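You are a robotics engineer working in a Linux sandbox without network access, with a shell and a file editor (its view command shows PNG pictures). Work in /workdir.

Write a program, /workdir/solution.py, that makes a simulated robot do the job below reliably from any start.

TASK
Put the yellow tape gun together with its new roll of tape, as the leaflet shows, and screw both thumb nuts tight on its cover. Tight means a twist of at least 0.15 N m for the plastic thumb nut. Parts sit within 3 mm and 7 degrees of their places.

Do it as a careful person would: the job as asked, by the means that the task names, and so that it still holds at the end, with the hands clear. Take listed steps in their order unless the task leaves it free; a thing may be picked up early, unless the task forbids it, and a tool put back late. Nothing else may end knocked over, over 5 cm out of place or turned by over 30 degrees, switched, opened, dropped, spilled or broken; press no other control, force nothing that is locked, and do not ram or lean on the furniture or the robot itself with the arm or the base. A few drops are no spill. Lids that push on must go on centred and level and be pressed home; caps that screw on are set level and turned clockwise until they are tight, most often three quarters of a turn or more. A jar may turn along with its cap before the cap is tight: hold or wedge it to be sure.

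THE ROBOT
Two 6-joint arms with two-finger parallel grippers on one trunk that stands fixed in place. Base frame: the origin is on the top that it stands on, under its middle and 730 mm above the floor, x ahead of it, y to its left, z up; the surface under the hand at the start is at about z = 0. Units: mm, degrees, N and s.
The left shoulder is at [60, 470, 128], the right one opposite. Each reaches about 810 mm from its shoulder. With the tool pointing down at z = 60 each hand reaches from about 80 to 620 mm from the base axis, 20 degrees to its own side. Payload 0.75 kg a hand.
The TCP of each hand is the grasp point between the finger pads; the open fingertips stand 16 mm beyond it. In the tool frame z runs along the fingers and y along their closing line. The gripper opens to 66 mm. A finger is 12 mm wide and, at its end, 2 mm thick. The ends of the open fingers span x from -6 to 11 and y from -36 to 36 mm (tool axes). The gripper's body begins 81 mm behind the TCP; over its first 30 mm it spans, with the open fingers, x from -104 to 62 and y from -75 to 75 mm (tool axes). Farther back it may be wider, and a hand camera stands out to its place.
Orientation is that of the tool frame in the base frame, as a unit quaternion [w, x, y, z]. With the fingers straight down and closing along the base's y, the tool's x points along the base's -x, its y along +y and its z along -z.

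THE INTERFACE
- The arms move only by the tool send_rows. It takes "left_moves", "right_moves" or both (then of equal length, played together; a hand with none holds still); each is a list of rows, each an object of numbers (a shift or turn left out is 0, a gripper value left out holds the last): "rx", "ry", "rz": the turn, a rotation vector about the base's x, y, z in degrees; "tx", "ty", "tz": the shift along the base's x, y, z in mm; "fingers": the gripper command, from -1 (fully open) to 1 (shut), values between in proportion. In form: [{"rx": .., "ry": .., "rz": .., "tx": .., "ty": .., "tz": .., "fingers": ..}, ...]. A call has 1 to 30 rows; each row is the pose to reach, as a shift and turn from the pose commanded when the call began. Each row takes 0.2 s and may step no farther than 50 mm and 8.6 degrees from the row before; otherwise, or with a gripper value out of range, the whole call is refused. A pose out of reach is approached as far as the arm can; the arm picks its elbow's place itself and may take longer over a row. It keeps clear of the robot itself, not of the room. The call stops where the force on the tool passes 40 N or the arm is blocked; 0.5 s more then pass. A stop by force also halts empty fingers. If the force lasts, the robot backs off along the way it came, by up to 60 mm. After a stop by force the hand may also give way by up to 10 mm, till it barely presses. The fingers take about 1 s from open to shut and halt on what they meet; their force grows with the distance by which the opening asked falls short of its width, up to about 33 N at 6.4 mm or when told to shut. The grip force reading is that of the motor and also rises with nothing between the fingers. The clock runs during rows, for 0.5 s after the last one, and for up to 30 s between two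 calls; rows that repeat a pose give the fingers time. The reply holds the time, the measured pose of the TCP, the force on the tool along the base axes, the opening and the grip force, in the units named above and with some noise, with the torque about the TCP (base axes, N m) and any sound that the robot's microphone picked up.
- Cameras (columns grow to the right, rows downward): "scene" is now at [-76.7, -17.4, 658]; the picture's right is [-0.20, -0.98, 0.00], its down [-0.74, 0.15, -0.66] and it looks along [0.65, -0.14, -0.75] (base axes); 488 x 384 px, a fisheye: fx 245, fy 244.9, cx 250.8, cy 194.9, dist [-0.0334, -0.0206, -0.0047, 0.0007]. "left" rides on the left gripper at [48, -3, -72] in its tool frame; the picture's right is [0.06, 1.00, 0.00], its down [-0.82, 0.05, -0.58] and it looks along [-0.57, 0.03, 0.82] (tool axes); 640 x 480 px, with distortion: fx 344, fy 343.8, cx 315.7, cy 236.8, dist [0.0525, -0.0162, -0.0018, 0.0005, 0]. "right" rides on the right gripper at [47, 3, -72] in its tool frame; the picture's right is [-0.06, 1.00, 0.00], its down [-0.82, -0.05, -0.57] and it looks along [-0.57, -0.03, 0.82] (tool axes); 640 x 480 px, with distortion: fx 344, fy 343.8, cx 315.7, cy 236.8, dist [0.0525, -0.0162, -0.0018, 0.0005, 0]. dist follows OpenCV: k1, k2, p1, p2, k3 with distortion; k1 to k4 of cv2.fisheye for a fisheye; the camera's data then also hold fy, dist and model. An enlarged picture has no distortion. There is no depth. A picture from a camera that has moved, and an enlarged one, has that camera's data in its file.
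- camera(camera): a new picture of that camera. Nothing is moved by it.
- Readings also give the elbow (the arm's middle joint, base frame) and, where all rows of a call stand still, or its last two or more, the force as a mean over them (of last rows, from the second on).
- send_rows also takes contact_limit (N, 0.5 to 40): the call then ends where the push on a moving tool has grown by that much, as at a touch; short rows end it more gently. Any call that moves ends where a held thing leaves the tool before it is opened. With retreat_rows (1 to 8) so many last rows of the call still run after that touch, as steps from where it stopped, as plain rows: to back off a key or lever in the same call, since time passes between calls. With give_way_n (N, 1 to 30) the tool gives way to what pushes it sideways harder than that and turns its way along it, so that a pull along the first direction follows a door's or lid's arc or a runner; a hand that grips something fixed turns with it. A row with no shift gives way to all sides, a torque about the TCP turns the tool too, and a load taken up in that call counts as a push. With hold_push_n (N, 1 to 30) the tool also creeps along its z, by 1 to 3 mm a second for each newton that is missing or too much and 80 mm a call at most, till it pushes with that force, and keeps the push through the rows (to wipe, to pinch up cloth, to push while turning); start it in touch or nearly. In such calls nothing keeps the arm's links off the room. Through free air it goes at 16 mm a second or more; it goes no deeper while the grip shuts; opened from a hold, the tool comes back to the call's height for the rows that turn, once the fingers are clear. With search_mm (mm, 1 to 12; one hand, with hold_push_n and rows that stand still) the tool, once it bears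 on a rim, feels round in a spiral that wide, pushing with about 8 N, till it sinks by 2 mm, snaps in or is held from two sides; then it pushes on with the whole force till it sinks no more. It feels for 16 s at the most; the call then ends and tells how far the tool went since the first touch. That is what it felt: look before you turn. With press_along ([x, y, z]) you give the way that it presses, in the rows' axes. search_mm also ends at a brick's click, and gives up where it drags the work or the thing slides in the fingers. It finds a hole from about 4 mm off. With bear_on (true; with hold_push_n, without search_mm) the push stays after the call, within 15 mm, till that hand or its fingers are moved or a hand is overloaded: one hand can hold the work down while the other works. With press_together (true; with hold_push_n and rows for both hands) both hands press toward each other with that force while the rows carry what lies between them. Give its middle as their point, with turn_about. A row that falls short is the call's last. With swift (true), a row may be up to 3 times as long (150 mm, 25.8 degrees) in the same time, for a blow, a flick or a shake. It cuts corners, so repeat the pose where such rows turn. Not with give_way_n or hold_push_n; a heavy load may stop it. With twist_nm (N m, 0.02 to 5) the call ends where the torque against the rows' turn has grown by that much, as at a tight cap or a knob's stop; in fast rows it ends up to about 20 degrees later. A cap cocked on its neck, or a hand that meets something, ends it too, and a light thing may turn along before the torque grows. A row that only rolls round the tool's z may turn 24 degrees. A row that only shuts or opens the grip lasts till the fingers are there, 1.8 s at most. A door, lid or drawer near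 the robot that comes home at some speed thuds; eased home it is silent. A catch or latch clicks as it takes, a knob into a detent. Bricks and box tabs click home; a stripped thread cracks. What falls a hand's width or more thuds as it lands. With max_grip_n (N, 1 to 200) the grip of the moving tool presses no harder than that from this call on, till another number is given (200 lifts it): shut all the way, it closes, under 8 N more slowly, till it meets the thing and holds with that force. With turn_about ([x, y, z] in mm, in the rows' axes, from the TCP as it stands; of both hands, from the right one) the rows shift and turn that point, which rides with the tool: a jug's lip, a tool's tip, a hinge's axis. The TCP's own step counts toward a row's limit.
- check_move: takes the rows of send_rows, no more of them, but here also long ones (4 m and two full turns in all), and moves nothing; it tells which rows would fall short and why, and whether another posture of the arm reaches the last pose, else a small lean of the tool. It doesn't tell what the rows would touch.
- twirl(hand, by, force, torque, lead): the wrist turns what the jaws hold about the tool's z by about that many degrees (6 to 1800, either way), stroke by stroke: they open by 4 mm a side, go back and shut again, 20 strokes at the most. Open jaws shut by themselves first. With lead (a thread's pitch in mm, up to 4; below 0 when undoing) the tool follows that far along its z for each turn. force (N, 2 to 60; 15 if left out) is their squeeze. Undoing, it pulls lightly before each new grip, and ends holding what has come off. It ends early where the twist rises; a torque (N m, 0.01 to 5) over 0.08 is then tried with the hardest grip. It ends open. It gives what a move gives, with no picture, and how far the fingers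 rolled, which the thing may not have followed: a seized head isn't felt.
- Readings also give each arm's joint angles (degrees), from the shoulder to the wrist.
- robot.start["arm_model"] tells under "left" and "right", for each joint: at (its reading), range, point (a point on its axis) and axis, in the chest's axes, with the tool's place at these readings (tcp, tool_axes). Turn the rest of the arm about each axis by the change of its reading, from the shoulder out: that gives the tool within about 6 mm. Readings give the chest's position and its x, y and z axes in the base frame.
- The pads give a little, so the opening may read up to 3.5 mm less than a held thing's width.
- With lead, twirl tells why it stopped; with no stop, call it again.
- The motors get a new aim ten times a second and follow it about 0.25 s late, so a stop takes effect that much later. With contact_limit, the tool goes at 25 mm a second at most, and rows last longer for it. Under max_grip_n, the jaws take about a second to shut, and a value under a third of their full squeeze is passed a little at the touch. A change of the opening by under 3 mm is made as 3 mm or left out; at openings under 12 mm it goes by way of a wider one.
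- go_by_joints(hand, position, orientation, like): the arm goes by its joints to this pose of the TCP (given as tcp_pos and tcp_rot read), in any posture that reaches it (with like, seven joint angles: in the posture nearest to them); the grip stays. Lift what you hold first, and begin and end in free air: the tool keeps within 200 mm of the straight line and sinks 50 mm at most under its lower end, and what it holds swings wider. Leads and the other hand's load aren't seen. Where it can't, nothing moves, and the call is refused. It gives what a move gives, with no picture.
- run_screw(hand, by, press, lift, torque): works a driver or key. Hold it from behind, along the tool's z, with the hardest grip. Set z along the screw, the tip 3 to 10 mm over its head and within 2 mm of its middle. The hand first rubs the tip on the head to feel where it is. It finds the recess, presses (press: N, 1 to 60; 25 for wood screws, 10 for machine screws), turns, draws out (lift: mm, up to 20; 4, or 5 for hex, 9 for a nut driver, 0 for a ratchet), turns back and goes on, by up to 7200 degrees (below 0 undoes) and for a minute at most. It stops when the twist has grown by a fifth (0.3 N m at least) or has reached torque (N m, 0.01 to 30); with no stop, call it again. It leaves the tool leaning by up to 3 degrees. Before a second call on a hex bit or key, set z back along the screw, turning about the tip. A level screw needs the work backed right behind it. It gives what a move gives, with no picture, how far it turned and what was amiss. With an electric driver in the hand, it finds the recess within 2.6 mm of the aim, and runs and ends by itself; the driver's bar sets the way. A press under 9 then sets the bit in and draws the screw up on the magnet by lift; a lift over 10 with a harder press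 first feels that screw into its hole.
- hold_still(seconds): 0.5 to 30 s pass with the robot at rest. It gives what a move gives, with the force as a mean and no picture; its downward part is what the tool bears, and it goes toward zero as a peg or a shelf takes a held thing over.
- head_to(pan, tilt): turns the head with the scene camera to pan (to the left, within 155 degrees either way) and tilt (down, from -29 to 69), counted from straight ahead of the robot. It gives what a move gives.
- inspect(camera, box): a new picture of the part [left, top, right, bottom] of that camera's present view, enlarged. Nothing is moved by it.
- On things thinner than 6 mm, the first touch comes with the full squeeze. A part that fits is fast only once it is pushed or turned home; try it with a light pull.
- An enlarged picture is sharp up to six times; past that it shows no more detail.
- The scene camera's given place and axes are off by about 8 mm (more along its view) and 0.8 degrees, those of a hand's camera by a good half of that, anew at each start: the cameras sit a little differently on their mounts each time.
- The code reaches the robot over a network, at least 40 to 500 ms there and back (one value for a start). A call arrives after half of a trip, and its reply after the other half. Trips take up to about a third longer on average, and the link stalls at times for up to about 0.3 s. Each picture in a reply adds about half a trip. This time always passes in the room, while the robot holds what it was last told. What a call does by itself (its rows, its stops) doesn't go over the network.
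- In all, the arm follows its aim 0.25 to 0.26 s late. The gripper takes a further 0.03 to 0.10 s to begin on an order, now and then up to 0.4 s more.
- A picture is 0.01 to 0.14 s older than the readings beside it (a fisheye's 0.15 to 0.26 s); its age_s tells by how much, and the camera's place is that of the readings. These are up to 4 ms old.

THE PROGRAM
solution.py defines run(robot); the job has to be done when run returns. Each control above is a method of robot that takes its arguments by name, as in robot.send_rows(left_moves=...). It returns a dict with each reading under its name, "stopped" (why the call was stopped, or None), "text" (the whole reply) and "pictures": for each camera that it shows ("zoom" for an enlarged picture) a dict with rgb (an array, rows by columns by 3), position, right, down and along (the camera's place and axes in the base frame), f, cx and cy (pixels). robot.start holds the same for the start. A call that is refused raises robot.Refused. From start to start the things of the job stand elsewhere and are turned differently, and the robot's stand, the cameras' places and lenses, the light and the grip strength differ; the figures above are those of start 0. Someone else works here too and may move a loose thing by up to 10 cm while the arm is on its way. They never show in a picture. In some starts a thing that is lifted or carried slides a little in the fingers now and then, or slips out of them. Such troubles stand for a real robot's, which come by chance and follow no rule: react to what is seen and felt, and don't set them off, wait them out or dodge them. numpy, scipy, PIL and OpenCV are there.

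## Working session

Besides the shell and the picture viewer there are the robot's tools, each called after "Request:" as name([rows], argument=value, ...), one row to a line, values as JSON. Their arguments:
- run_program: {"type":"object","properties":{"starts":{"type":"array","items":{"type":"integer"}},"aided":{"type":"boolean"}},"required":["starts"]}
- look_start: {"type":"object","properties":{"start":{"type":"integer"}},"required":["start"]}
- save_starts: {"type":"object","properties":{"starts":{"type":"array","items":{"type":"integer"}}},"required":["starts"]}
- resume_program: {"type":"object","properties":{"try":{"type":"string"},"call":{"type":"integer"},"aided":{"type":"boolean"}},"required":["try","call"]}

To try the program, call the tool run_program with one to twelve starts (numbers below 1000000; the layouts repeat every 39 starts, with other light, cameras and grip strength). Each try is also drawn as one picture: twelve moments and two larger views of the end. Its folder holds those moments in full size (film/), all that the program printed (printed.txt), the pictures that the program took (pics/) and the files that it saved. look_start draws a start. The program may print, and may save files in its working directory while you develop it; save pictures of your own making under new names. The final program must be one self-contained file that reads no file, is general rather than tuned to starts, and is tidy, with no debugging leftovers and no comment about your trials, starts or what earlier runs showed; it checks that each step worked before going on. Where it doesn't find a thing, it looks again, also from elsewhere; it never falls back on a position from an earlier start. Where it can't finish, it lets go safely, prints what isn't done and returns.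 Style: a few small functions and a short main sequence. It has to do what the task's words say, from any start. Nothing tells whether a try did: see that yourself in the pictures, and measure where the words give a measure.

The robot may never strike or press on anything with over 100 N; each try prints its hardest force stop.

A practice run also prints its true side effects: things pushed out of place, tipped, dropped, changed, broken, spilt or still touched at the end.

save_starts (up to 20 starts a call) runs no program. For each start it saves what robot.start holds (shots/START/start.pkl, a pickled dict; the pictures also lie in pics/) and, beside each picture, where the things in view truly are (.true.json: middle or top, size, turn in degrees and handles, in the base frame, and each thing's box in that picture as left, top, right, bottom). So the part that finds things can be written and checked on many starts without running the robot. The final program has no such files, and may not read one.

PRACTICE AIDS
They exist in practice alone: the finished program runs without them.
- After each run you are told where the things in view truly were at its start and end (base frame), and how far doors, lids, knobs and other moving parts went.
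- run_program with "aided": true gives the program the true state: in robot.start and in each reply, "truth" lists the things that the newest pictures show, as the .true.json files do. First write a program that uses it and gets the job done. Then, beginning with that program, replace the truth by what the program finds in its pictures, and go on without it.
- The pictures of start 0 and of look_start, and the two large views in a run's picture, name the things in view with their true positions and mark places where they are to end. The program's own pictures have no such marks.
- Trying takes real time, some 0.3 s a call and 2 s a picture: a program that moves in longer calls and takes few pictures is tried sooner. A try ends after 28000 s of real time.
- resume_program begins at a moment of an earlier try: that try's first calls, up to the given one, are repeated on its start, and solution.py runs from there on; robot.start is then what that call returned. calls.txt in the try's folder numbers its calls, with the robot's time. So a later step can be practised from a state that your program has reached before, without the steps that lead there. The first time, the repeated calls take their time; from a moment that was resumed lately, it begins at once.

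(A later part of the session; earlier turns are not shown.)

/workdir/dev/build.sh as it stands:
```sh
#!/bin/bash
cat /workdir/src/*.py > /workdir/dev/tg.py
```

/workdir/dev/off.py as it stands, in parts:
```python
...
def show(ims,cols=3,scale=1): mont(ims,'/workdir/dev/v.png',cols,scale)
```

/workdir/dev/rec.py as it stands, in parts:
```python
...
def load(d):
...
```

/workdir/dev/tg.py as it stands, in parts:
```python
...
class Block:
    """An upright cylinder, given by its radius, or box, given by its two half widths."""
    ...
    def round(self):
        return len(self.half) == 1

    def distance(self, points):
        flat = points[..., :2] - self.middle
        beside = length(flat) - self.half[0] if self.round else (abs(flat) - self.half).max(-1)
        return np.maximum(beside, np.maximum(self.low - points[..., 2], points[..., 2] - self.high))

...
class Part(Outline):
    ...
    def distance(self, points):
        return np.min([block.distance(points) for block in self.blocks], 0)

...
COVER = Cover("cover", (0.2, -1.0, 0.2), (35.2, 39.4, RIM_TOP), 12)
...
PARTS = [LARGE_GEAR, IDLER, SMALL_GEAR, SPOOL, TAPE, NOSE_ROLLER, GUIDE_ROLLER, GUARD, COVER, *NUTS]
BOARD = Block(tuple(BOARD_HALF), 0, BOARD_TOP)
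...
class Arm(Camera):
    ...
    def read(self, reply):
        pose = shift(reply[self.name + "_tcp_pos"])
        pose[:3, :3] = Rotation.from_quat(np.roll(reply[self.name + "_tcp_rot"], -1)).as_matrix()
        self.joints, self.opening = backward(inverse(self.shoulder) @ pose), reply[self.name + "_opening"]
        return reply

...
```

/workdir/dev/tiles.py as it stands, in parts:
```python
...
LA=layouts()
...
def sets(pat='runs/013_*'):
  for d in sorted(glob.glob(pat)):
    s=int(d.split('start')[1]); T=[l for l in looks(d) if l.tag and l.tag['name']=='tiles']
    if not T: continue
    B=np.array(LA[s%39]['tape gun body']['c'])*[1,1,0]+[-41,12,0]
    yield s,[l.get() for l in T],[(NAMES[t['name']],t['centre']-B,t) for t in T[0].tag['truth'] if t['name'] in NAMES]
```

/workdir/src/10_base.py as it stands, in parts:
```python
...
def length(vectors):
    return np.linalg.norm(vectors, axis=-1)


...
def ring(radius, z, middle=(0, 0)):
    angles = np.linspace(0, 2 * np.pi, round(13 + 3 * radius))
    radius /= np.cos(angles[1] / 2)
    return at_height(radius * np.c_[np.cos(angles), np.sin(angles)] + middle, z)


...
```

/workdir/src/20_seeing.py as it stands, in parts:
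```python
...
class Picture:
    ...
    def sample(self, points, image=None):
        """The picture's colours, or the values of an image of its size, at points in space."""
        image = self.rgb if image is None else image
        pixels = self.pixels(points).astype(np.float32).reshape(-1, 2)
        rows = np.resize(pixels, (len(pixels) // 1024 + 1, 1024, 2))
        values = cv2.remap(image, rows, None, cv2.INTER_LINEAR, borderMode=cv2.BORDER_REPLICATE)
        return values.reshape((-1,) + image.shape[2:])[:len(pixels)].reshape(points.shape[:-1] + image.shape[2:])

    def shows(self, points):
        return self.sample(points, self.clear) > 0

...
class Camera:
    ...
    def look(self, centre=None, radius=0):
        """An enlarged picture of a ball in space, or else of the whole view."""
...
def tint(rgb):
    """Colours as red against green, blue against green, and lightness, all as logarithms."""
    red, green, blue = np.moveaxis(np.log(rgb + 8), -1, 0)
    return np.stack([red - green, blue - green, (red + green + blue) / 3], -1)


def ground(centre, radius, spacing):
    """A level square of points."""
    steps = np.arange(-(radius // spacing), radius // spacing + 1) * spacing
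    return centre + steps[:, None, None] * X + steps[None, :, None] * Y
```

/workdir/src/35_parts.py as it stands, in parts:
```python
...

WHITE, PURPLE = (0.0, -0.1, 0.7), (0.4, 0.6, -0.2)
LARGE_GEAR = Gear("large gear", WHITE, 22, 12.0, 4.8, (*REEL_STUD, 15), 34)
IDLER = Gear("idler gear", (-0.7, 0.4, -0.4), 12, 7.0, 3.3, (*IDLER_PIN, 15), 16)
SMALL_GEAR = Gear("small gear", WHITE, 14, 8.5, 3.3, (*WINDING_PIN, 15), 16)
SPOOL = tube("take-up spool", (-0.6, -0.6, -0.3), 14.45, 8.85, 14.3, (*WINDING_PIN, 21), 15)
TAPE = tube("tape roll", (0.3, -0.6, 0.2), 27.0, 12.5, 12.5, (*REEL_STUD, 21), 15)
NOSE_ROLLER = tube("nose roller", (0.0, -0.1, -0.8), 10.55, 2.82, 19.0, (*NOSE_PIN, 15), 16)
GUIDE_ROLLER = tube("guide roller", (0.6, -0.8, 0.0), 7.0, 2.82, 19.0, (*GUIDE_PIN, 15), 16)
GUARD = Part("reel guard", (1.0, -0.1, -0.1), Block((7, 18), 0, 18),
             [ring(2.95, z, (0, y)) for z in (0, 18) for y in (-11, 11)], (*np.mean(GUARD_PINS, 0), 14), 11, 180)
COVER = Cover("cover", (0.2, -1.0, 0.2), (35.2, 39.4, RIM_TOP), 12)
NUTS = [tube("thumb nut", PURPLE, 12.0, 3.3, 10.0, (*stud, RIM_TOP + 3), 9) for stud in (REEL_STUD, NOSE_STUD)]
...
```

```bash
cd /workdir; cat dev/rec.py dev/tiles.py dev/m1.py dev/m2.py dev/m3.py dev/lay.py; ls runs; python3 dev/lay.py 0 3 10
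```

```text
"""Development recorder: logs each call and its reply (without pixels)."""
import pickle, time
class Rec:
    def __init__(s, robot):
        s._r=robot; s.start=robot.start; s.Refused=robot.Refused; s.n=0; s._f=open('log.pkl','wb'); s._put('start',{},robot.start)
    def _put(s,name,kw,r):
        q={k:v for k,v in r.items() if k!='pictures'}
        q['pictures']={c:{k:v for k,v in p.items() if k!='rgb'} for c,p in r.get('pictures',{}).items()}
        pickle.dump((s.n,name,kw,q,time.time()),s._f); s._f.flush()
    def note(s,tag,**kw):
        pickle.dump((s.n,'note',tag,kw,time.time()),s._f); s._f.flush()
    def __getattr__(s,name):
        f=getattr(s._r,name)
        def g(**kw):
            r=f(**kw); s.n+=1; s._put(name,kw,r); return r
        return g
def load(d):
    out=[]
    with open(d+'/log.pkl','rb') as f:
        while True:
            try: out.append(pickle.load(f))
            except Exception: break
    import glob
    files=sorted((f for f in glob.glob(d+'/pics/*.png') if not f.split('/')[-1].startswith('000_')),key=lambda f:int(f.split('/')[-1].split('_')[0]))
    want=[p for e in out if e[1] not in('start','note') for p in e[3]['pictures'].values()]
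    files=files[max(0,len(files)-len(want)):] if len(files)>len(want)+1 else files
    for p,f in zip(want,files): p['file']=f
    return out
def pic(e):
    import cv2
    p=dict(next(iter(e[3]['pictures'].values()))); p['rgb']=cv2.imread(p['file'])[...,::-1].copy(); return p
from off import *; from lay import layouts
LA=layouts()
NAMES={'large reel gear':LARGE_GEAR,'idler gear':IDLER,'small winding gear':SMALL_GEAR,'adhesive tape roll':TAPE,'take-up spool':SPOOL,'nose roller':NOSE_ROLLER,'guide roller':GUIDE_ROLLER,'reel guard':GUARD,'plastic thumb nut':NUTS[0],'tape gun cover':COVER}
def sets(pat='runs/013_*'):
  for d in sorted(glob.glob(pat)):
    s=int(d.split('start')[1]); T=[l for l in looks(d) if l.tag and l.tag['name']=='tiles']
    if not T: continue
    B=np.array(LA[s%39]['tape gun body']['c'])*[1,1,0]+[-41,12,0]
    yield s,[l.get() for l in T],[(NAMES[t['name']],t['centre']-B,t) for t in T[0].tag['truth'] if t['name'] in NAMES]
from off import *
from scipy.signal import find_peaks
A=looks('runs/012_start3'); G={}
for i,l in enumerate(A):
    if not l.tag: continue
    if l.shot['f']<352 and abs(l.shot['cx']-316)<8: w=l.get(); m=anchor([w],(2,1,.6)); T=m.pose if m.count>40 and abs(gap(l.pose,m.pose)[:3]).max()<1 else None; wide=l
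    else:
        if T is not None: l.pose=T
        wide.pose=l.pose; l.wide=wide
        G.setdefault(l.tag['name']+str(l.tag.get('centre',[''])[0]),[]).append(l)
def ring(r,z,n=48,c=(0,0)):
    a=np.linspace(0,2*np.pi,n+1); return np.c_[r*np.cos(a)+c[0],r*np.sin(a)+c[1],0*a+z]
if __name__=='__main__':
  for k,ls in G.items():
    t=ls[0].tag
    r={'large':(9.5,4.3),'small':(6.5,3.3),'adhes':(27,12.3),'take-':(14.5,8.8),'guide':(7,2.85),'nose ':(10.5,2.85),'plast':(12,3.3)}.get(k[:5])
    if not r or 'centre' not in t: continue
    P=[l.get() for l in ls]; top=11+t['size'][2]; c=np.r_[np.array(t['centre'][:2])-[345,-30],top]
    m=fit(Outline([ring(x,0) for x in r],9),shift(c),P,[2,2,2,.01,.01,.01],(2,1.5,1.5,1)); c=m.pose[:3,3]
    R=np.arange(1.5,r[0]+1,.02); out=[]
    for p in P[:4]:
        pr=np.median(p.sample(c+R[:,None,None]*ring(1,0,96)),1); g=length(gaussian_filter1d(pr,4,axis=0,order=1)); out.append(R[find_peaks(g,height=.12*g.max(),distance=15)[0]].round(2).tolist())
    print(k,c,out)
    if 'gear' in k:
        n=22 if 'large' in k else 14; best=[]
        for z in np.arange(14,20,.1):
            I=np.array([p.sample(ground(np.r_[c[:2],z],n*1.25+3,.2)).mean(-1) for p in P]); B=I>np.percentile(I,75,axis=(1,2))[:,None,None]*.88
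            best.append((B.all(0).sum(),z))
        z=max(best)[1]; print('  disc top',z)
        a=np.radians(np.arange(0,360,.1)); 
        for rr in np.arange(n*1.25-3.5,n*1.25+2.8,.5):
            I=P[0].sample(np.r_[c[:2],z]+rr*np.c_[np.cos(a),np.sin(a),0*a]).mean(-1); th=np.percentile(P[0].rgb.mean(-1),95)*.8
            print('  ',rr-n*1.25,round((I>th).mean()*2*np.pi*rr/n,2),end=';')
        I=P[0].sample(np.r_[c[:2],z]+n*1.25*np.c_[np.cos(a),np.sin(a),0*a]).mean(-1); F=np.fft.rfft(I); j=abs(F[5:]).argmax()+5; print('teeth',j,'phase',-np.degrees(np.angle(F[j]))/j%(360/j),t['yaw']%(360/j))
        for z in (20,24,28,29,29.5,30,30.5,31):
            o=[]
            for p in P[1:]:
                side=unit(np.cross(Z,p.eye-c)); R=np.arange(r[0]-.5,r[0]+3.5,.02); D=length((p.eye-c)[:2])
                for s in(1,-1):
                    g=length(gaussian_filter1d(p.sample(np.r_[c[:2],z]+s*R[:,None]*side),5,axis=0,order=1)); x=R[g.argmax()]; o.append(x*D/np.hypot(x,D))
            print('  ',z,round(np.median(o),2),end=';')
        print()
from m1 import *
def ortho(p,c,R,px=480):
    im=np.ascontiguousarray(p.sample(ground(np.array(c,float),R,2*R/px)[::-1,::-1]).astype('u1')); return im
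def radial(P,c,r):
    m=fit(Outline([ring(x,0) for x in r],9),shift(c),P,[2,2,.2,.01,.01,.01],(2,1.5,1.5,1)); c=m.pose[:3,3]
    R=np.arange(1.5,r[0]+2.5,.02); out=[]
    for p in P[:4]:
        pr=np.median(p.sample(c+R[:,None,None]*ring(1,0,96)),1); g=length(gaussian_filter1d(pr,4,axis=0,order=1)); out.append(R[find_peaks(g,height=.12*g.max(),distance=25)[0]].round(2).tolist())
    print(c,out); return c
ims=[]
P=[l.get() for l in G['large reel gear271.0']]; c=radial(P,[-74,-377.6,32.2],(10.5,4.3))
def rings(im,R,rs):
    for r in rs: cv2.circle(im,(240*16,240*16),int(r/R*240*16),(255,0,0),1,cv2.LINE_AA,4)
    return im
ims.append(rings(ortho(P[0],[*c[:2],17.2],32),32,(12,24.4,27.5,30)))
P=[l.get() for l in G['small winding gear345.0']]; ims.append(rings(ortho(P[0],[.17,-234.63,17.2],22),22,(8.5,14.4,17.5,20)))
c=np.array([-91,82,32.2]); P=sorted([l for l in A if l.name=='left' and l.tag],key=lambda l:length(l.pose[:3,3]-c)); P=[p for p in (l.get() for l in P[:14]) if p.shows(c+ring(15,-8)).all()]
c=radial(P,c,(5.5,3.3)); ims.append(rings(ortho(P[0],[*c[:2],17.2],22),22,(7,11.9,15,17.5)))
P=[l.get() for l in G['reel guard159.0']]
box=lambda a,b,z:np.array([[a,b,z],[-a,b,z],[-a,-b,z],[a,-b,z],[a,b,z]],float)
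sh=Outline([box(18,7,0),ring(2.9,0,24,(11,0)),ring(2.9,0,24,(-11,0))],2)
m=fit(sh,shift([-186,-104,18])@turn(Z,-95),P,[2]*6,(2,1,1,.6)); print(m.pose[:3,3],m.share)
def scan(p,pose,a,b):
    t=np.arange(0,length(b-a),.02); g=length(gaussian_filter1d(p.sample(apply(pose,a+t[:,None]*unit(b-a))),5,axis=0,order=1)); return (t[find_peaks(g,height=.2*g.max(),distance=25)[0]]+a@unit(b-a)).round(2)
for p in P: print(scan(p,m.pose,-21*X,21*X),scan(p,m.pose,11*X-10*Y,11*X+10*Y))
ls=G['tape gun cover340.0']; P=[l.get() for l in ls]+[l.wide.get() for l in ls]
T=shift([-5,316,12.7])@turn(Z,154); xs=np.arange(-105,105,.15); ys=np.arange(66,-66,-.15)
W=apply(T,(xs[None,:,None]*X+ys[:,None,None]*Y)); S=0;N=0
for p in P:
    k=p.shows(W)[...,None]; S=S+p.sample(W)*k; N=N+k
im=(S/np.maximum(N,1)).astype('u1')
top=np.hstack([i[:480,:466] for i in ims]); cv2.imwrite('dev/v.png',np.vstack([top,im[:,:top.shape[1]]])[...,::-1])
exec(open('/workdir/dev/m2.py').read().split('ims=[]')[0])
c=np.array([-107.7,-2.7,32.2]); P=sorted([l for l in A if l.name=='right' and l.n<122],key=lambda l:length(l.pose[:3,3]-c)); P=[p for p in (l.get() for l in P[:14]) if p.shows(c+ring(15,-8)).all()]
for p in P: anchor([p],(6,2,1,.6))
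c=radial(P,c,(5.5,3.3))
ims=[draw(p,[(Outline([ring(7,-15),ring(7,-2),ring(5.6,0)],2),shift(c))],scale=4) for p in P[:3]]
ims=[im[max(0,int(u[1]*4-150)):,max(0,int(u[0]*4-200)):][:300,:400] for im,u in zip(ims,[p.pixels(c) for p in P])]
ls=G['tape gun cover340.0']; P=[l.get() for l in ls]
def scan(p,pose,a,b):
    t=np.arange(0,length(b-a),.02); W=apply(pose,a+t[:,None]*unit(b-a)); g=length(gaussian_filter1d(p.sample(W),8,axis=0,order=1))*p.shows(W); return (t[find_peaks(g,height=.25*g.max()+1e-9,distance=25)[0]]+a@unit(b-a)).round(2)
NOSE=[[12.4,126],[8.2,127.8],[0.7,127.8],[-4.1,124.8],[-8.3,118.8]]
out=np.r_[RIM[1:-1],NOSE,RIM[1:2]]
def band(profiles, spacing):
    light = gaussian_filter1d(np.log(profiles.mean(2) + 12), max(1.2, 0.6 / spacing), axis=1)
    before, after = (np.roll(light, side * max(4, round(2.5 / spacing)), 1) for side in (1, -1))
    return light - (before + after) / 2
class Band(Lines): strength=staticmethod(band); margin=3.5; smear=(-2,0,2)
sh=Band([at_height(out,1.5),ring(3.75,1.5,16,(35.18,-14.67)),ring(3.75,1.5,16,(29.19,89.34))],4)
T=shift([-5,316,11.2])@turn(Z,154)@shift([45,-6,0])@turn(Z,90)@shift([-35.18,14.67,0])
m=fit(sh,T,P,[2]*6,(2,1,1)); print(gap(T,m.pose),m.share); T=m.pose
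R={}
for p in P:
    pts,pl,_=trace(sh,T,p,1.5); 
    for a,b in zip(pts,pl):
        i=length(sh.points-a).argmin(); n=rotate(T,np.cross(sh.tangents[i],Z)); R.setdefault(i,[]).append(-(b[:3]@apply(T,a)+b[3])/(b[:3]@n))
print(np.array([np.median(R.get(i,[9])) for i in range(len(sh.points))]).round(1))
for i in (0,1,3,4,7,8,11):
    p=P[i]; print(apply(inverse(T),p.eye).round(),scan(p,T,np.array([22,38,15.3]),np.array([46,38,15.3])),scan(p,T,np.array([34,10,15.3]),np.array([34,66,15.3])))
box=lambda a,b,z:np.array([[a,b,z],[-a,b,z],[-a,-b,z],[a,-b,z],[a,b,z]],float)
ims+=[cv2.resize(draw(P[i],[(sh,T),(Outline([box(6,20,z)+[35.2,39.3,0] for z in (3,16)],2),T)]),(400,300)) for i in (3,7,11)]
show(ims,3,1.2)
import sys,re
def layouts():
    L={}
    for l in open('/workdir/dev/truths.txt'):
        if not l.startswith(' '): name=l.rsplit(' ',1)[0]; continue
        v=[float(x) for x in re.findall(r'-?\d+\.?\d*',l)]
        L.setdefault(int(v[0]),{})[name]=dict(c=v[1:4],yaw=v[7],tilt=v[8])
    return L
if __name__=='__main__':
    L=layouts()
    for s in sys.argv[1:]:
        print(s,'; '.join(f"{k} {[int(x) for x in v['c']]} {v['yaw']:.0f} t{v['tilt']:.0f}" for k,v in L[int(s)%39].items()))
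003_start9
004_start9
005_start9
006_start0
006_start1
006_start2
006_start4
007_start0
007_start3
007_start5
007_start9
008_start0
008_start3
008_start9
009_start9
010_start9
011_start0
011_start3
011_start5
011_start9
012_start3
013_start39
013_start40
013_start43
013_start44
013_start49
013_start55
013_start61
013_start66
013_start68
013_start71
013_start72
013_start76
0 large reel gear [232, -475, 20] -119 t20; idler gear [160, -243, 11] -3 t0; small winding gear [340, -467, 22] 64 t0; adhesive tape roll [314, -373, 17] -20 t0; take-up spool [465, -400, 18] 125 t0; nose roller [285, -75, 21] 110 t0; reel guard [166, -55, 9] -102 t0; tape gun cover [440, 252, 19] 147 t0; plastic thumb nut [232, 96, 16] -38 t0; grey project board [345, -80, 13] -90 t0; tape gun body [386, -92, 30] -90 t0; tape gun leaflet [610, -80, 133] -90 t0; white tray [230, -680, 14] -90 t0
3 large reel gear [271, -408, 22] 86 t0; idler gear [237, -33, 22] -32 t0; small winding gear [345, -265, 22] -90 t0; adhesive tape roll [369, -401, 17] -118 t0; take-up spool [453, -356, 18] 119 t0; nose roller [242, -178, 21] 108 t0; reel guard [159, -134, 9] -95 t0; tape gun cover [340, 286, 19] 154 t0; plastic thumb nut [266, 90, 16] -104 t0; grey project board [345, -30, 13] -90 t0; tape gun body [386, -42, 30] -90 t0; tape gun leaflet [610, -30, 133] -90 t0; white tray [230, -630, 14] -90 t0; guide roller [262, -343, 21] -2 t0
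10 large reel gear [195, -259, 22] 175 t0; idler gear [227, -355, 22] -47 t0; small winding gear [358, -477, 22] 93 t0; adhesive tape roll [438, -473, 17] 146 t0; nose roller [166, 23, 10] 90 t90; reel guard [166, -89, 7] 109 t90; tape gun cover [395, 117, 19] 118 t0; plastic thumb nut [265, 165, 16] 169 t0; grey project board [345, -180, 13] -90 t0; tape gun body [386, -192, 30] -90 t0; tape gun leaflet [610, -180, 133] -90 t0; wooden stamp [290, 570, 11] -82 t0; box leaflet [519, 730, 133] -90 t0; guide roller [245, -166, 21] 117 t0
```

View /workdir/start0/pics/000_scene.png

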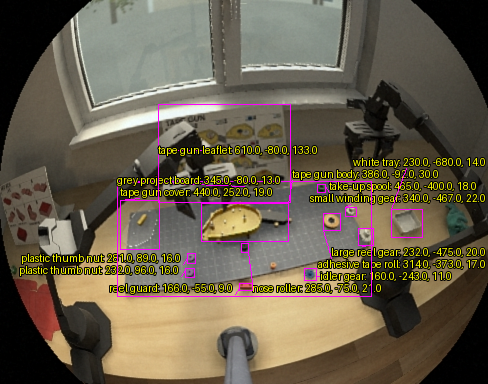

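```bash
cd /workdir; cat dev/plot.py | head -30; cat > dev/l2.py <<'E'
import re,numpy as np,cv2
L={}
for l in open('/workdir/dev/truths.txt'):
    if not l.startswith(' '): name=l.rsplit(' ',1)[0]; continue
    v=[float(x) for x in re.findall(r'-?\d+\.?\d*',l)]
    L.setdefault(name,[]).append(v)
im=np.full((700,1500,3),255,'u1')
px=lambda x,y:(int(750-y),int(650-x))
col={'large':(0,0,0),'idler':(255,0,0),'small':(128,128,128),'adhes':(0,160,255),'take-':(0,128,0),'nose ':(128,0,0),'guide':(0,100,200),'reel ':(0,0,255),'plast':(255,0,255)}
for n,V in L.items():
    c=col.get(n[:5]) if n[:5]!='plast' or 'nut' in n else None
    if 'cover' in n: c=(200,200,0)
    if 'body' in n: c=(0,220,220)
    if c is None: print(n,len(V),end='; '); continue
    for v in V: cv2.putText(im,str(int(v[0])),tuple(np.array(px(v[1],v[2]))+[-6,4]),0,.38,c,1,cv2.LINE_AA)
for s in(1,-1):
    for r in (105,200,585): cv2.circle(im,px(60,470*s),r,(180,180,180),1)
cv2.circle(im,px(0,0),50,(0,0,0),1)
cv2.imwrite('/workdir/dev/v.png',im)
E
python3 dev/l2.py
```

```text
import numpy as np, cv2
COL=[(200,0,0),(0,0,220),(0,150,0),(0,150,200),(150,0,150),(0,0,0),(150,150,0),(120,120,120)]
def plot(series,title='',w=400,h=300,xl=None,yl=None,line=False):
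    im=np.full((h,w,3),255,'u1'); X=np.concatenate([s[0] for s in series]); Y=np.concatenate([s[1] for s in series])
    xl=xl or (X.min(),X.max()+1e-9); yl=yl or (Y.min(),Y.max()+1e-9)
    f=lambda x,y:(int(30+(x-xl[0])/(xl[1]-xl[0])*(w-40)),int(h-20-(y-yl[0])/(yl[1]-yl[0])*(h-35)))
    for ax,l in ((0,xl),(1,yl)):
        st=10**np.floor(np.log10((l[1]-l[0])/4)); st*=[1,2,5,10][np.searchsorted([1.5,3.2,7],(l[1]-l[0])/4/st)]
        for t in np.arange(np.ceil(l[0]/st),l[1]/st+1e-9)*st:
            a,b=(f(t,yl[0]),f(t,yl[1])) if ax==0 else (f(xl[0],t),f(xl[1],t))
            cv2.line(im,a,b,(160,)*3 if abs(t)<1e-9 else (225,)*3); cv2.putText(im,f'{t:g}',(a[0]-8,h-5) if ax==0 else (0,a[1]+4),0,.35,(0,0,0))
    for k,(x,y) in enumerate(series):
        P=[f(a,b) for a,b in zip(x,y)]
        for p in P: cv2.circle(im,p,2,COL[k%8],-1)
        if line and P: cv2.polylines(im,[np.array(P)],False,COL[k%8])
    cv2.putText(im,title,(35,11),0,.4,(0,0,0)); return im
def sheet(ims,cols,out='/workdir/dev/v.png'):
    ims=list(ims)
    while len(ims)%cols: ims.append(np.zeros_like(ims[0]))
    cv2.imwrite(out,np.vstack([np.hstack(ims[i:i+cols]) for i in range(0,len(ims),cols)]))
grey project board 36; tape gun leaflet 28; white tray 13; wooden stamp 21; box leaflet 21; paint pot 2; 
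```

View /workdir/dev/v.png

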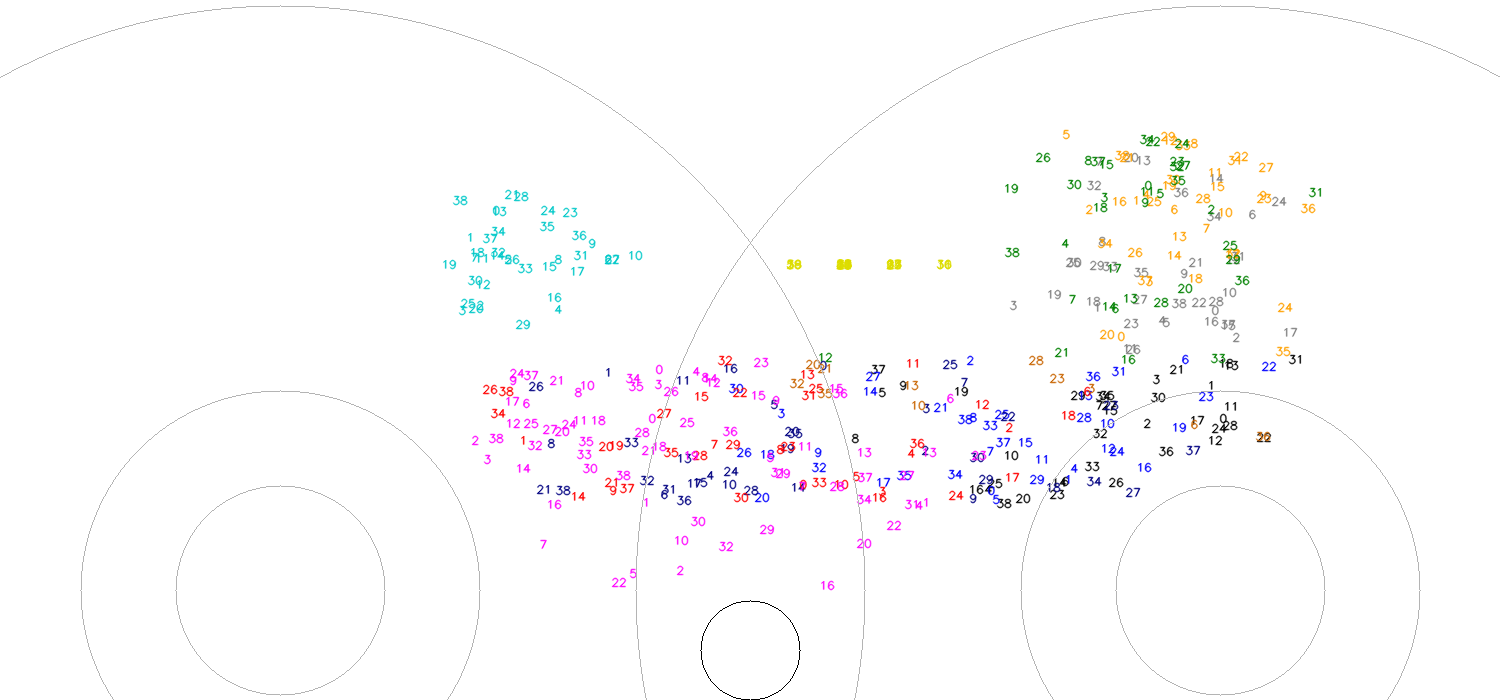

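```bash
cd /workdir; python3 - <<'E'
import re
s=open('src/35_parts.py').read()
s=s.replace('WHITE, PURPLE = (0.0, -0.1, 0.7), (0.4, 0.6, -0.2)','WHITE, PURPLE = (0.0, -0.1, 0.6), (0.4, 0.5, 0.0)')
s=s.replace('(-0.7, 0.4, -0.4), 12','(-0.5, 0.4, -0.3), 12').replace('(-0.6, -0.6, -0.3), 14.45','(-0.55, -0.5, -0.9), 14.45').replace('(0.3, -0.6, 0.2), 27.0','(0.25, -0.5, 0.1), 27.0')
s=s.replace('(0.0, -0.1, -0.8), 10.55','(0.0, -0.05, -0.8), 10.55').replace('(0.6, -0.8, 0.0), 7.0','(0.6, -0.65, -0.4), 7.0').replace('(1.0, -0.1, -0.1), Block','(0.85, 0.0, 0.0), Block').replace('(0.2, -1.0, 0.2), (35.2','(0.15, -0.75, 0.3), (35.2')
open('src/35_parts.py','w').write(s)
E
bash dev/build.sh; cat > dev/s1.py <<'E'
from tiles import *
ims=[]
for s,T,truth in sets():
    C=[np.array([x,y,20.]) for x,y in product((-200,70),(-390,-130,130,390))]
    xs=np.arange(230,-340,-2.);ys=np.arange(520,-520,-2.); P=xs[:,None,None]*X+ys[None,:,None]*Y+20*Z
    k=np.argmin([length(P-c) for c in C],0); im=np.zeros(P.shape)
    for i,t in enumerate(T): im[k==i]=t.sample(P[k==i])*t.shows(P[k==i])[:,None]
    im=np.ascontiguousarray(im.astype('u1')); cv2.putText(im,str(s),(5,20),0,.6,(255,0,0),2); ims.append(im)
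show(ims,3,1)
E
python3 dev/s1.py
```

```text
(no output)
```

View /workdir/dev/v.png

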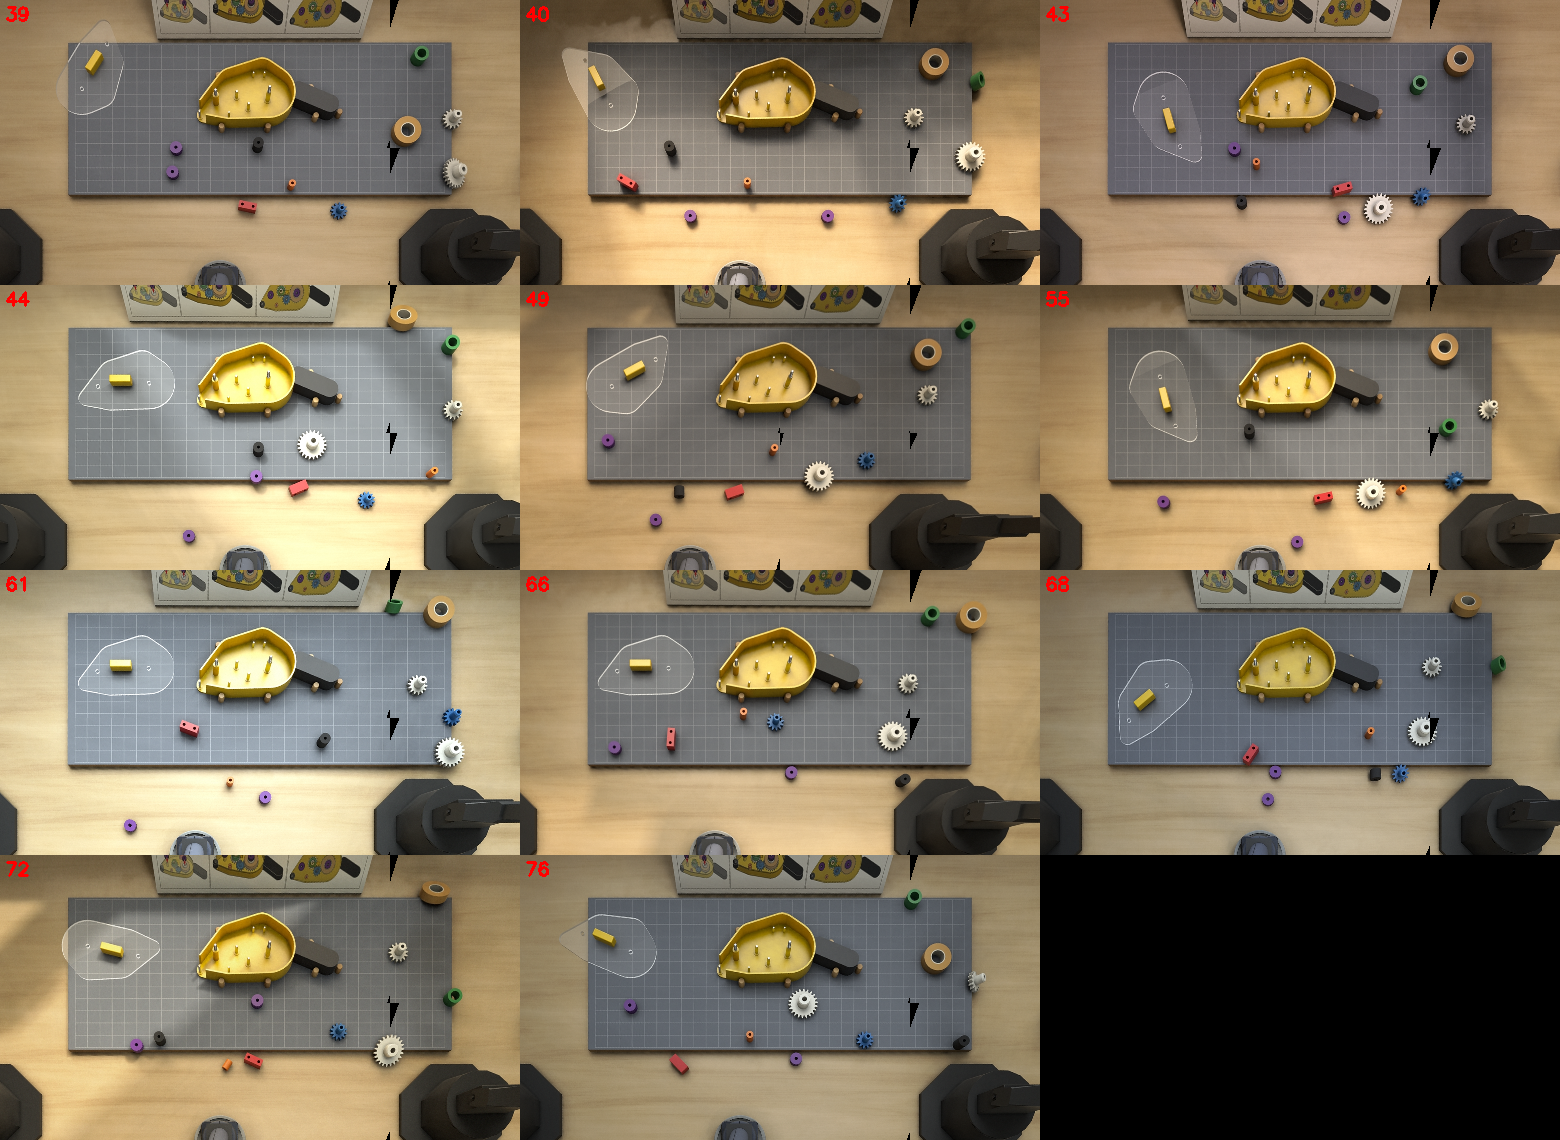

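```bash
cd /workdir; cat > src/50_bench.py <<'E'
# ---------------------------------------------------------------- the bench

def bench_map(head):
    """A level grid of points over the bench, and their colours as compared with the board's grey."""
    points = ground(np.array([-50, 0, 20]), 540, 2.0)[120:-120]
    colours = np.zeros(points.shape)
    for columns in np.array_split(range(points.shape[1]), 3):
        colours[:, columns] = tint(head.look(points[:, columns].mean((0, 1)), 300).sample(points[:, columns]))
    return points, colours - np.median(colours[BOARD.distance(points) < 10], 0)


def patches(part, points, colours, free):
    """The places at which a patch has a part's colour and size, each with a score, the plainest first."""
    spread = np.array([0.13, 0.15, 0.3]) + 0.2 * length(part.colour[:2])
    alike = np.exp(-0.5 * length((colours - part.colour) / spread) ** 2)
    size = 0.5 * (25 if part is COVER else part.radius)
    around = cv2.GaussianBlur(alike, (0, 0), 3)
    around = [np.roll(around, step, (0, 1)) for step in ring(size + 4, 0)[:, :2].round().astype(int)]
    score = (cv2.GaussianBlur(alike, (0, 0), 0.55 * size) - np.percentile(around, 75, 0)) * free
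    finds = []
    for _ in range(4):
        best = np.unravel_index(score.argmax(), score.shape)
        finds.append((score[best], points[best]))
        score[length(points - points[best]) < 2 * size + 7] = 0
    return finds


E
bash dev/build.sh; cat > dev/s2.py <<'E'
from tiles import *
import os
if not os.path.exists('/tmp/maps.pkl'):
  M=[]
  for s,T,truth in sets():
    C=[np.array([x,y,20.]) for x,y in product((-200,70),(-390,-130,130,390))]
    P=ground(np.array([-50, 0, 20]), 540, 2.0)[120:-120]
    k=np.argmin([length(P-c)+1000*~t.shows(P) for c,t in zip(C,T)],0); im=np.zeros(P.shape)
    for i,t in enumerate(T): im[k==i]=t.sample(P[k==i])
    c=tint(im); c-=np.median(c[BOARD.distance(P)<10],0); M.append(c)
  pickle.dump(M,open('/tmp/maps.pkl','wb'))
M=pickle.load(open('/tmp/maps.pkl','rb')); P=ground(np.array([-50, 0, 20]), 540, 2.0)[120:-120]
free=(Block((62,150),0,40,(40,-15)).distance(P)>0)&(Block((100,275),0,40,(265,0)).distance(P)>0)
for (s,T,truth),c in zip(sets(),M):
    o=[];t0=time.time()
    for part in PARTS[:-1]:
        F=patches(part,P,c,free); tr=[x for p,x,_ in truth if p is part]
        o.append(part.name[:5]+' '+' '.join(f"{sc*100:.0f}"+(f"*{min(length((x-pl)[:2]) for x in tr):.0f}" if tr and min(length((x-pl)[:2]) for x in tr)<22 else '') for sc,pl in F[:3]))
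    print(s,' | '.join(o),round(time.time()-t0,1))
E
python3 dev/s2.py
```

```text
39 large 30*6 15 15 | idler 32*9 2 1 | small 38 25*5 17 | take- 38*10 2*14 2 | tape  44 30*4 13 | nose  44 37 34 | guide 20*2 15 14 | reel  33*1 6 4 | cover 27*15 19 17 | thumb 46*1 43*2 3 1.8
40 large 30 28 27*7 | idler 42*6 3 1 | small 36 28*2 25 | take- 51*11 2 1 | tape  31*4 30 14 | nose  49 40 37 | guide 22 17 15 | reel  32*7 10*21 5 | cover 20*17 16 12 | thumb 54*6 47*5 2 1.6
43 large 31*3 16 14 | idler 36*5 4 2 | small 27 25*1 12 | take- 35*12 2 2*14 | tape  41 23*5 12 | nose  43*0 41 34 | guide 32*2 21 15 | reel  39*4 8 5 | cover 31*9 23 11 | thumb 54*0 51*5 2 1.7
44 large 25*5 9 8 | idler 35*8 2 1 | small 22 14*6 10 | take- 35*11 3*13 2 | tape  18 10 9 | nose  42 42 37*3 | guide 29*3 17 14 | reel  43*5 11 4 | cover 26*13 8*19 8 | thumb 54*3 51*2 3 1.6
49 large 36*2 16 10 | idler 33*4 1 1 | small 31 24*1 8 | take- 40*9 6*15 2 | tape  33*4 15 13 | nose  48 45*1 42 | guide 27 13 11 | reel  47*3 10 7 | cover 22*14 14 9 | thumb 58*3 54*1 2 1.6
55 large 32*2 20 19 | idler 39*6 4 3 | small 30*4 28 25 | take- 32*10 2 2*16 | tape  42 27*4 15 | nose  42 39 35 | guide 25*9 15 15 | reel  27*1 8 3 | cover 25*7 18 13 | thumb 58*2 55*5 2 1.7
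61 large 32*3 13 11 | idler 33*5 1 1 | small 24 22*5 7 | take- 58*9 2 1 | tape  16 9 8 | nose  46 44 41 | guide 26 13 12 | reel  17*6 7 3 | cover 9*15 8 7 | thumb 56*4 53*4 3 1.7
66 large 37*6 15 13 | idler 21*3 1 1 | small 31 27*4 7 | take- 39*12 5*13 2 | tape  17 17 10 | nose  44*3 42 41 | guide 24 15 15 | reel  25*0 7 3 | cover 18*13 9 7 | thumb 55*5 52*0 2 1.7
68 large 37*2 18 17 | idler 30*5 2 2 | small 33 29*1 10 | take- 53*11 2 2 | tape  37 7 5 | nose  51*4 37 32 | guide 34*3 19 19 | reel  39*5 12 5 | cover 22*3 18 7 | thumb 57*4 56*4 3 1.5
72 large 42*5 16 13 | idler 34*3 2 2 | small 33 26*4 14 | take- 31*9 5*16 2 | tape  38 11 11 | nose  47 39 34 | guide 30 15 15 | reel  35*3 9 4 | cover 18*10 16 8 | thumb 49*1 44*0 3 1.5
76 large 38*0 12 12 | idler 31*1 2 1 | small 34 23*5 9 | take- 40*12 2 1 | tape  43 32*4 10 | nose  45*8 38 37 | guide 24 17 15 | reel  45*1 9 7 | cover 21*9 19 16 | thumb 54*1 49*4 3 1.5
```

```bash
cd /workdir; cat > dev/s3.py <<'E'
from tiles import *
from scipy.ndimage import median_filter
M=pickle.load(open('/tmp/maps.pkl','rb')); ims=[]
for c in M:
    bg=cv2.resize(median_filter(c[::4,::4],(15,15,1)),c.shape[1::-1])
    fg=length(cv2.GaussianBlur(c-bg,(0,0),1)/[.3,.3,.7]).clip(0,1)
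    ims.append(np.dstack([(fg[::-1,::-1]*255).astype('u1')]*3))
show(ims,3,.95)
E
python3 dev/s3.py
```

```text
(no output)
```

View /workdir/dev/v.png

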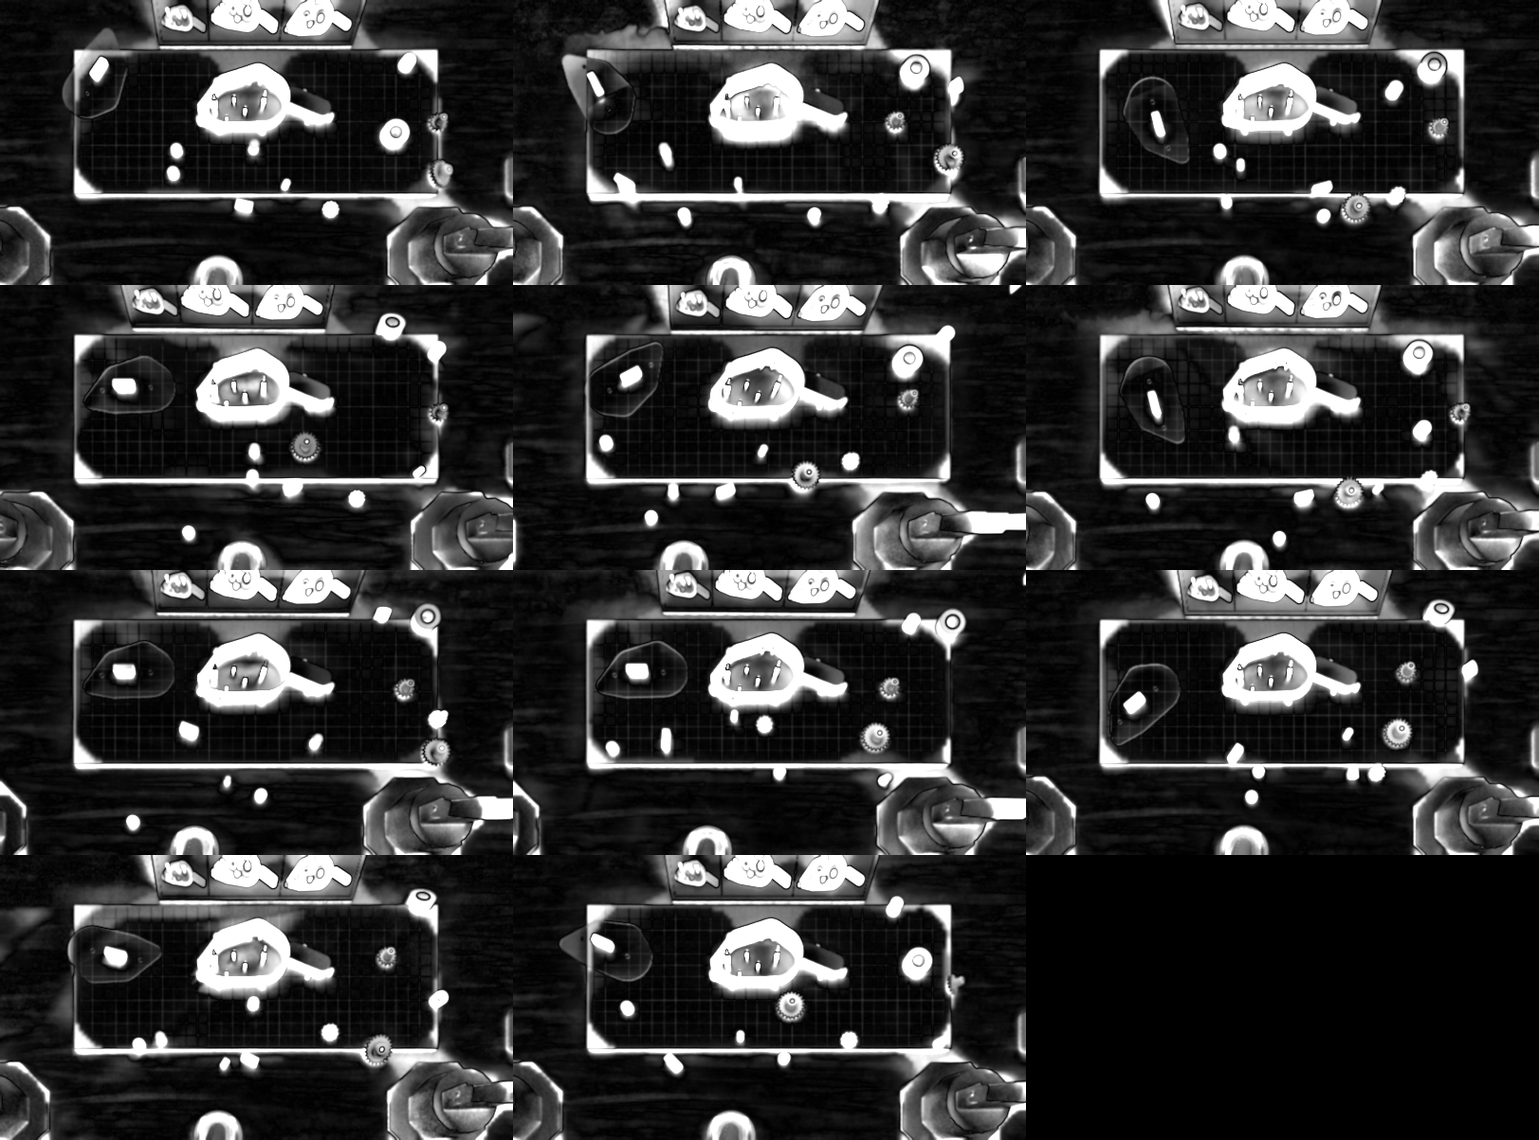

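```bash
cd /workdir; cat > dev/s3.py <<'E'
from tiles import *
from scipy.ndimage import median_filter
M=pickle.load(open('/tmp/maps.pkl','rb')); ims=[]; P=ground(np.array([-50, 0, 20]), 540, 2.0)[120:-120]
for (s,T,truth),c in zip(sets(),M):
    t0=time.time()
    B=np.array(LA[s%39]['tape gun body']['c'])*[1,1,0]+[-41,12,0]
    blocks=[Block((66,100),0,40,(42,33)),Block((45,52),0,40,(32,-112)),Block((100,275),0,40,(265,0)),Block((55,),0,40,-B[:2])]+[Block((108,),0,40,np.array([60,465*k])-B[:2]) for k in(1,-1)]
    free=np.min([b.distance(P) for b in blocks],0)>0
    c=cv2.GaussianBlur(c,(0,0),1)
    fg=np.min([length((c-median_filter(c,81,axes=a))/[.2,.2,.4]) for a in(0,1)],0).clip(0,1)**2*free
    ims.append(np.dstack([(fg[::-1,::-1]*255).astype('u1')]*3)); o=[]
    for part in PARTS[:-1]:
        spread = np.array([0.13, 0.15, 0.45]) + 0.2 * length(part.colour[:2])
        alike = fg*np.exp(-0.5 * length((c - part.colour) / spread) ** 2)
        size = 0.5 * (20 if part is COVER else part.radius)
        score=cv2.GaussianBlur(alike,(0,0),.6*size)-1.5*cv2.GaussianBlur(alike,(0,0),1.5*size)
        F=[]
        for _ in range(4):
            best = np.unravel_index(score.argmax(), score.shape); F.append((score[best], P[best])); score[length(P - P[best]) < 2 * size + 10] = 0
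        tr=[x for p,x,_ in truth if p is part]
        o.append(part.name[:5]+' '+' '.join(f"{sc*100:.0f}"+(f"*{min(length((x-pl)[:2]) for x in tr):.0f}" if tr and min(length((x-pl)[:2]) for x in tr)<22 else '') for sc,pl in F[:3]))
    print(s,' | '.join(o),round(time.time()-t0,1))
show(ims,3,.8)
E
python3 dev/s3.py
```

```text
39 large 6*9 4 4 | idler 25*9 1 1 | small 8 6*6 5 | take- 32*8 4*18 1 | tape  26*3 8 7 | nose  33*2 26 20 | guide 27*0 10 9 | reel  25*3 3 2 | cover 21*17 12 10 | thumb 33*1 32*1 2 1.2
40 large 17*9 13 5 | idler 31*6 1 1 | small 20*5 20 6 | take- 36*9 1 1 | tape  21*5 15 10 | nose  28*1 28 27 | guide 23 10 9 | reel  24*1 4 4 | cover 19*16 10 6 | thumb 36*6 35*5 3 1.2
43 large 19*9 9 2 | idler 28*5 1 1 | small 25 13*4 4 | take- 27*9 5*17 1 | tape  19*13 15 7 | nose  33*2 24 22 | guide 29*0 12 10 | reel  28*2 3 2 | cover 27*6 10 4 | thumb 37*2 35*5 2 1.2
44 large 18*2 3 3 | idler 27*8 1 1 | small 19 6 4 | take- 31*8 3*18 1 | tape  22 21*9 9 | nose  31*1 19 18 | guide 30*1 15 12 | reel  30*4 3 3 | cover 20*11 14 13 | thumb 35*0 33*4 2 1.1
49 large 24*6 10 1 | idler 29*4 1 1 | small 28 15*3 3 | take- 33*9 6*18 1 | tape  22*5 11 9 | nose  32*1 26 18 | guide 25 10 7 | reel  32*3 4 3 | cover 21*12 9 7 | thumb 37*5 35*1 1 1.1
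55 large 23*6 8 2 | idler 31*6 1 1 | small 27 12*8 3 | take- 29*8 3*18 1 | tape  22*7 16 7 | nose  32*1 23 21 | guide 32*7 10 8 | reel  20*2 4 3 | cover 21*7 11 8 | thumb 38*4 34*6 1 1.1
61 large 10*12 10 6 | idler 28*5 1 1 | small 15*4 13 8 | take- 37*11 1 1 | tape  19*6 10 8 | nose  32*1 23 21 | guide 24 11 9 | reel  18*1 4 4 | cover 11*14 9 7 | thumb 36*4 34*4 3 1.1
66 large 28*5 13 4 | idler 24*3 1 1 | small 31 21*6 5 | take- 32*8 2*19 1 | tape  22*8 12 9 | nose  27*5 22 18 | guide 21 11 11 | reel  20*0 4 3 | cover 17*9 11 9 | thumb 36*5 36*0 4 1.1
68 large 31*2 14 1 | idler 24*5 1 0 | small 33 22*1 2 | take- 37*9 1 1 | tape  25*10 7 7 | nose  34*4 17 12 | guide 30*0 14 13 | reel  26*3 3 3 | cover 19*4 14 7 | thumb 37*4 37*4 2 1.1
72 large 23*11 11 5 | idler 31*3 1 1 | small 30 16*3 9 | take- 30*7 2*20 1 | tape  21*4 9 9 | nose  34*1 23 18 | guide 30 14 12 | reel  24*1 3 3 | cover 16*11 12 9 | thumb 33*1 32*2 1 1.1
76 large 28*0 2 2 | idler 30*4 1 1 | small 29 4 3 | take- 31*9 4*18 1 | tape  26*3 8 7 | nose  31*7 24 22 | guide 26 10 10 | reel  30*3 3 3 | cover 18*12 12 9 | thumb 36*1 33*6 1 1.1
```

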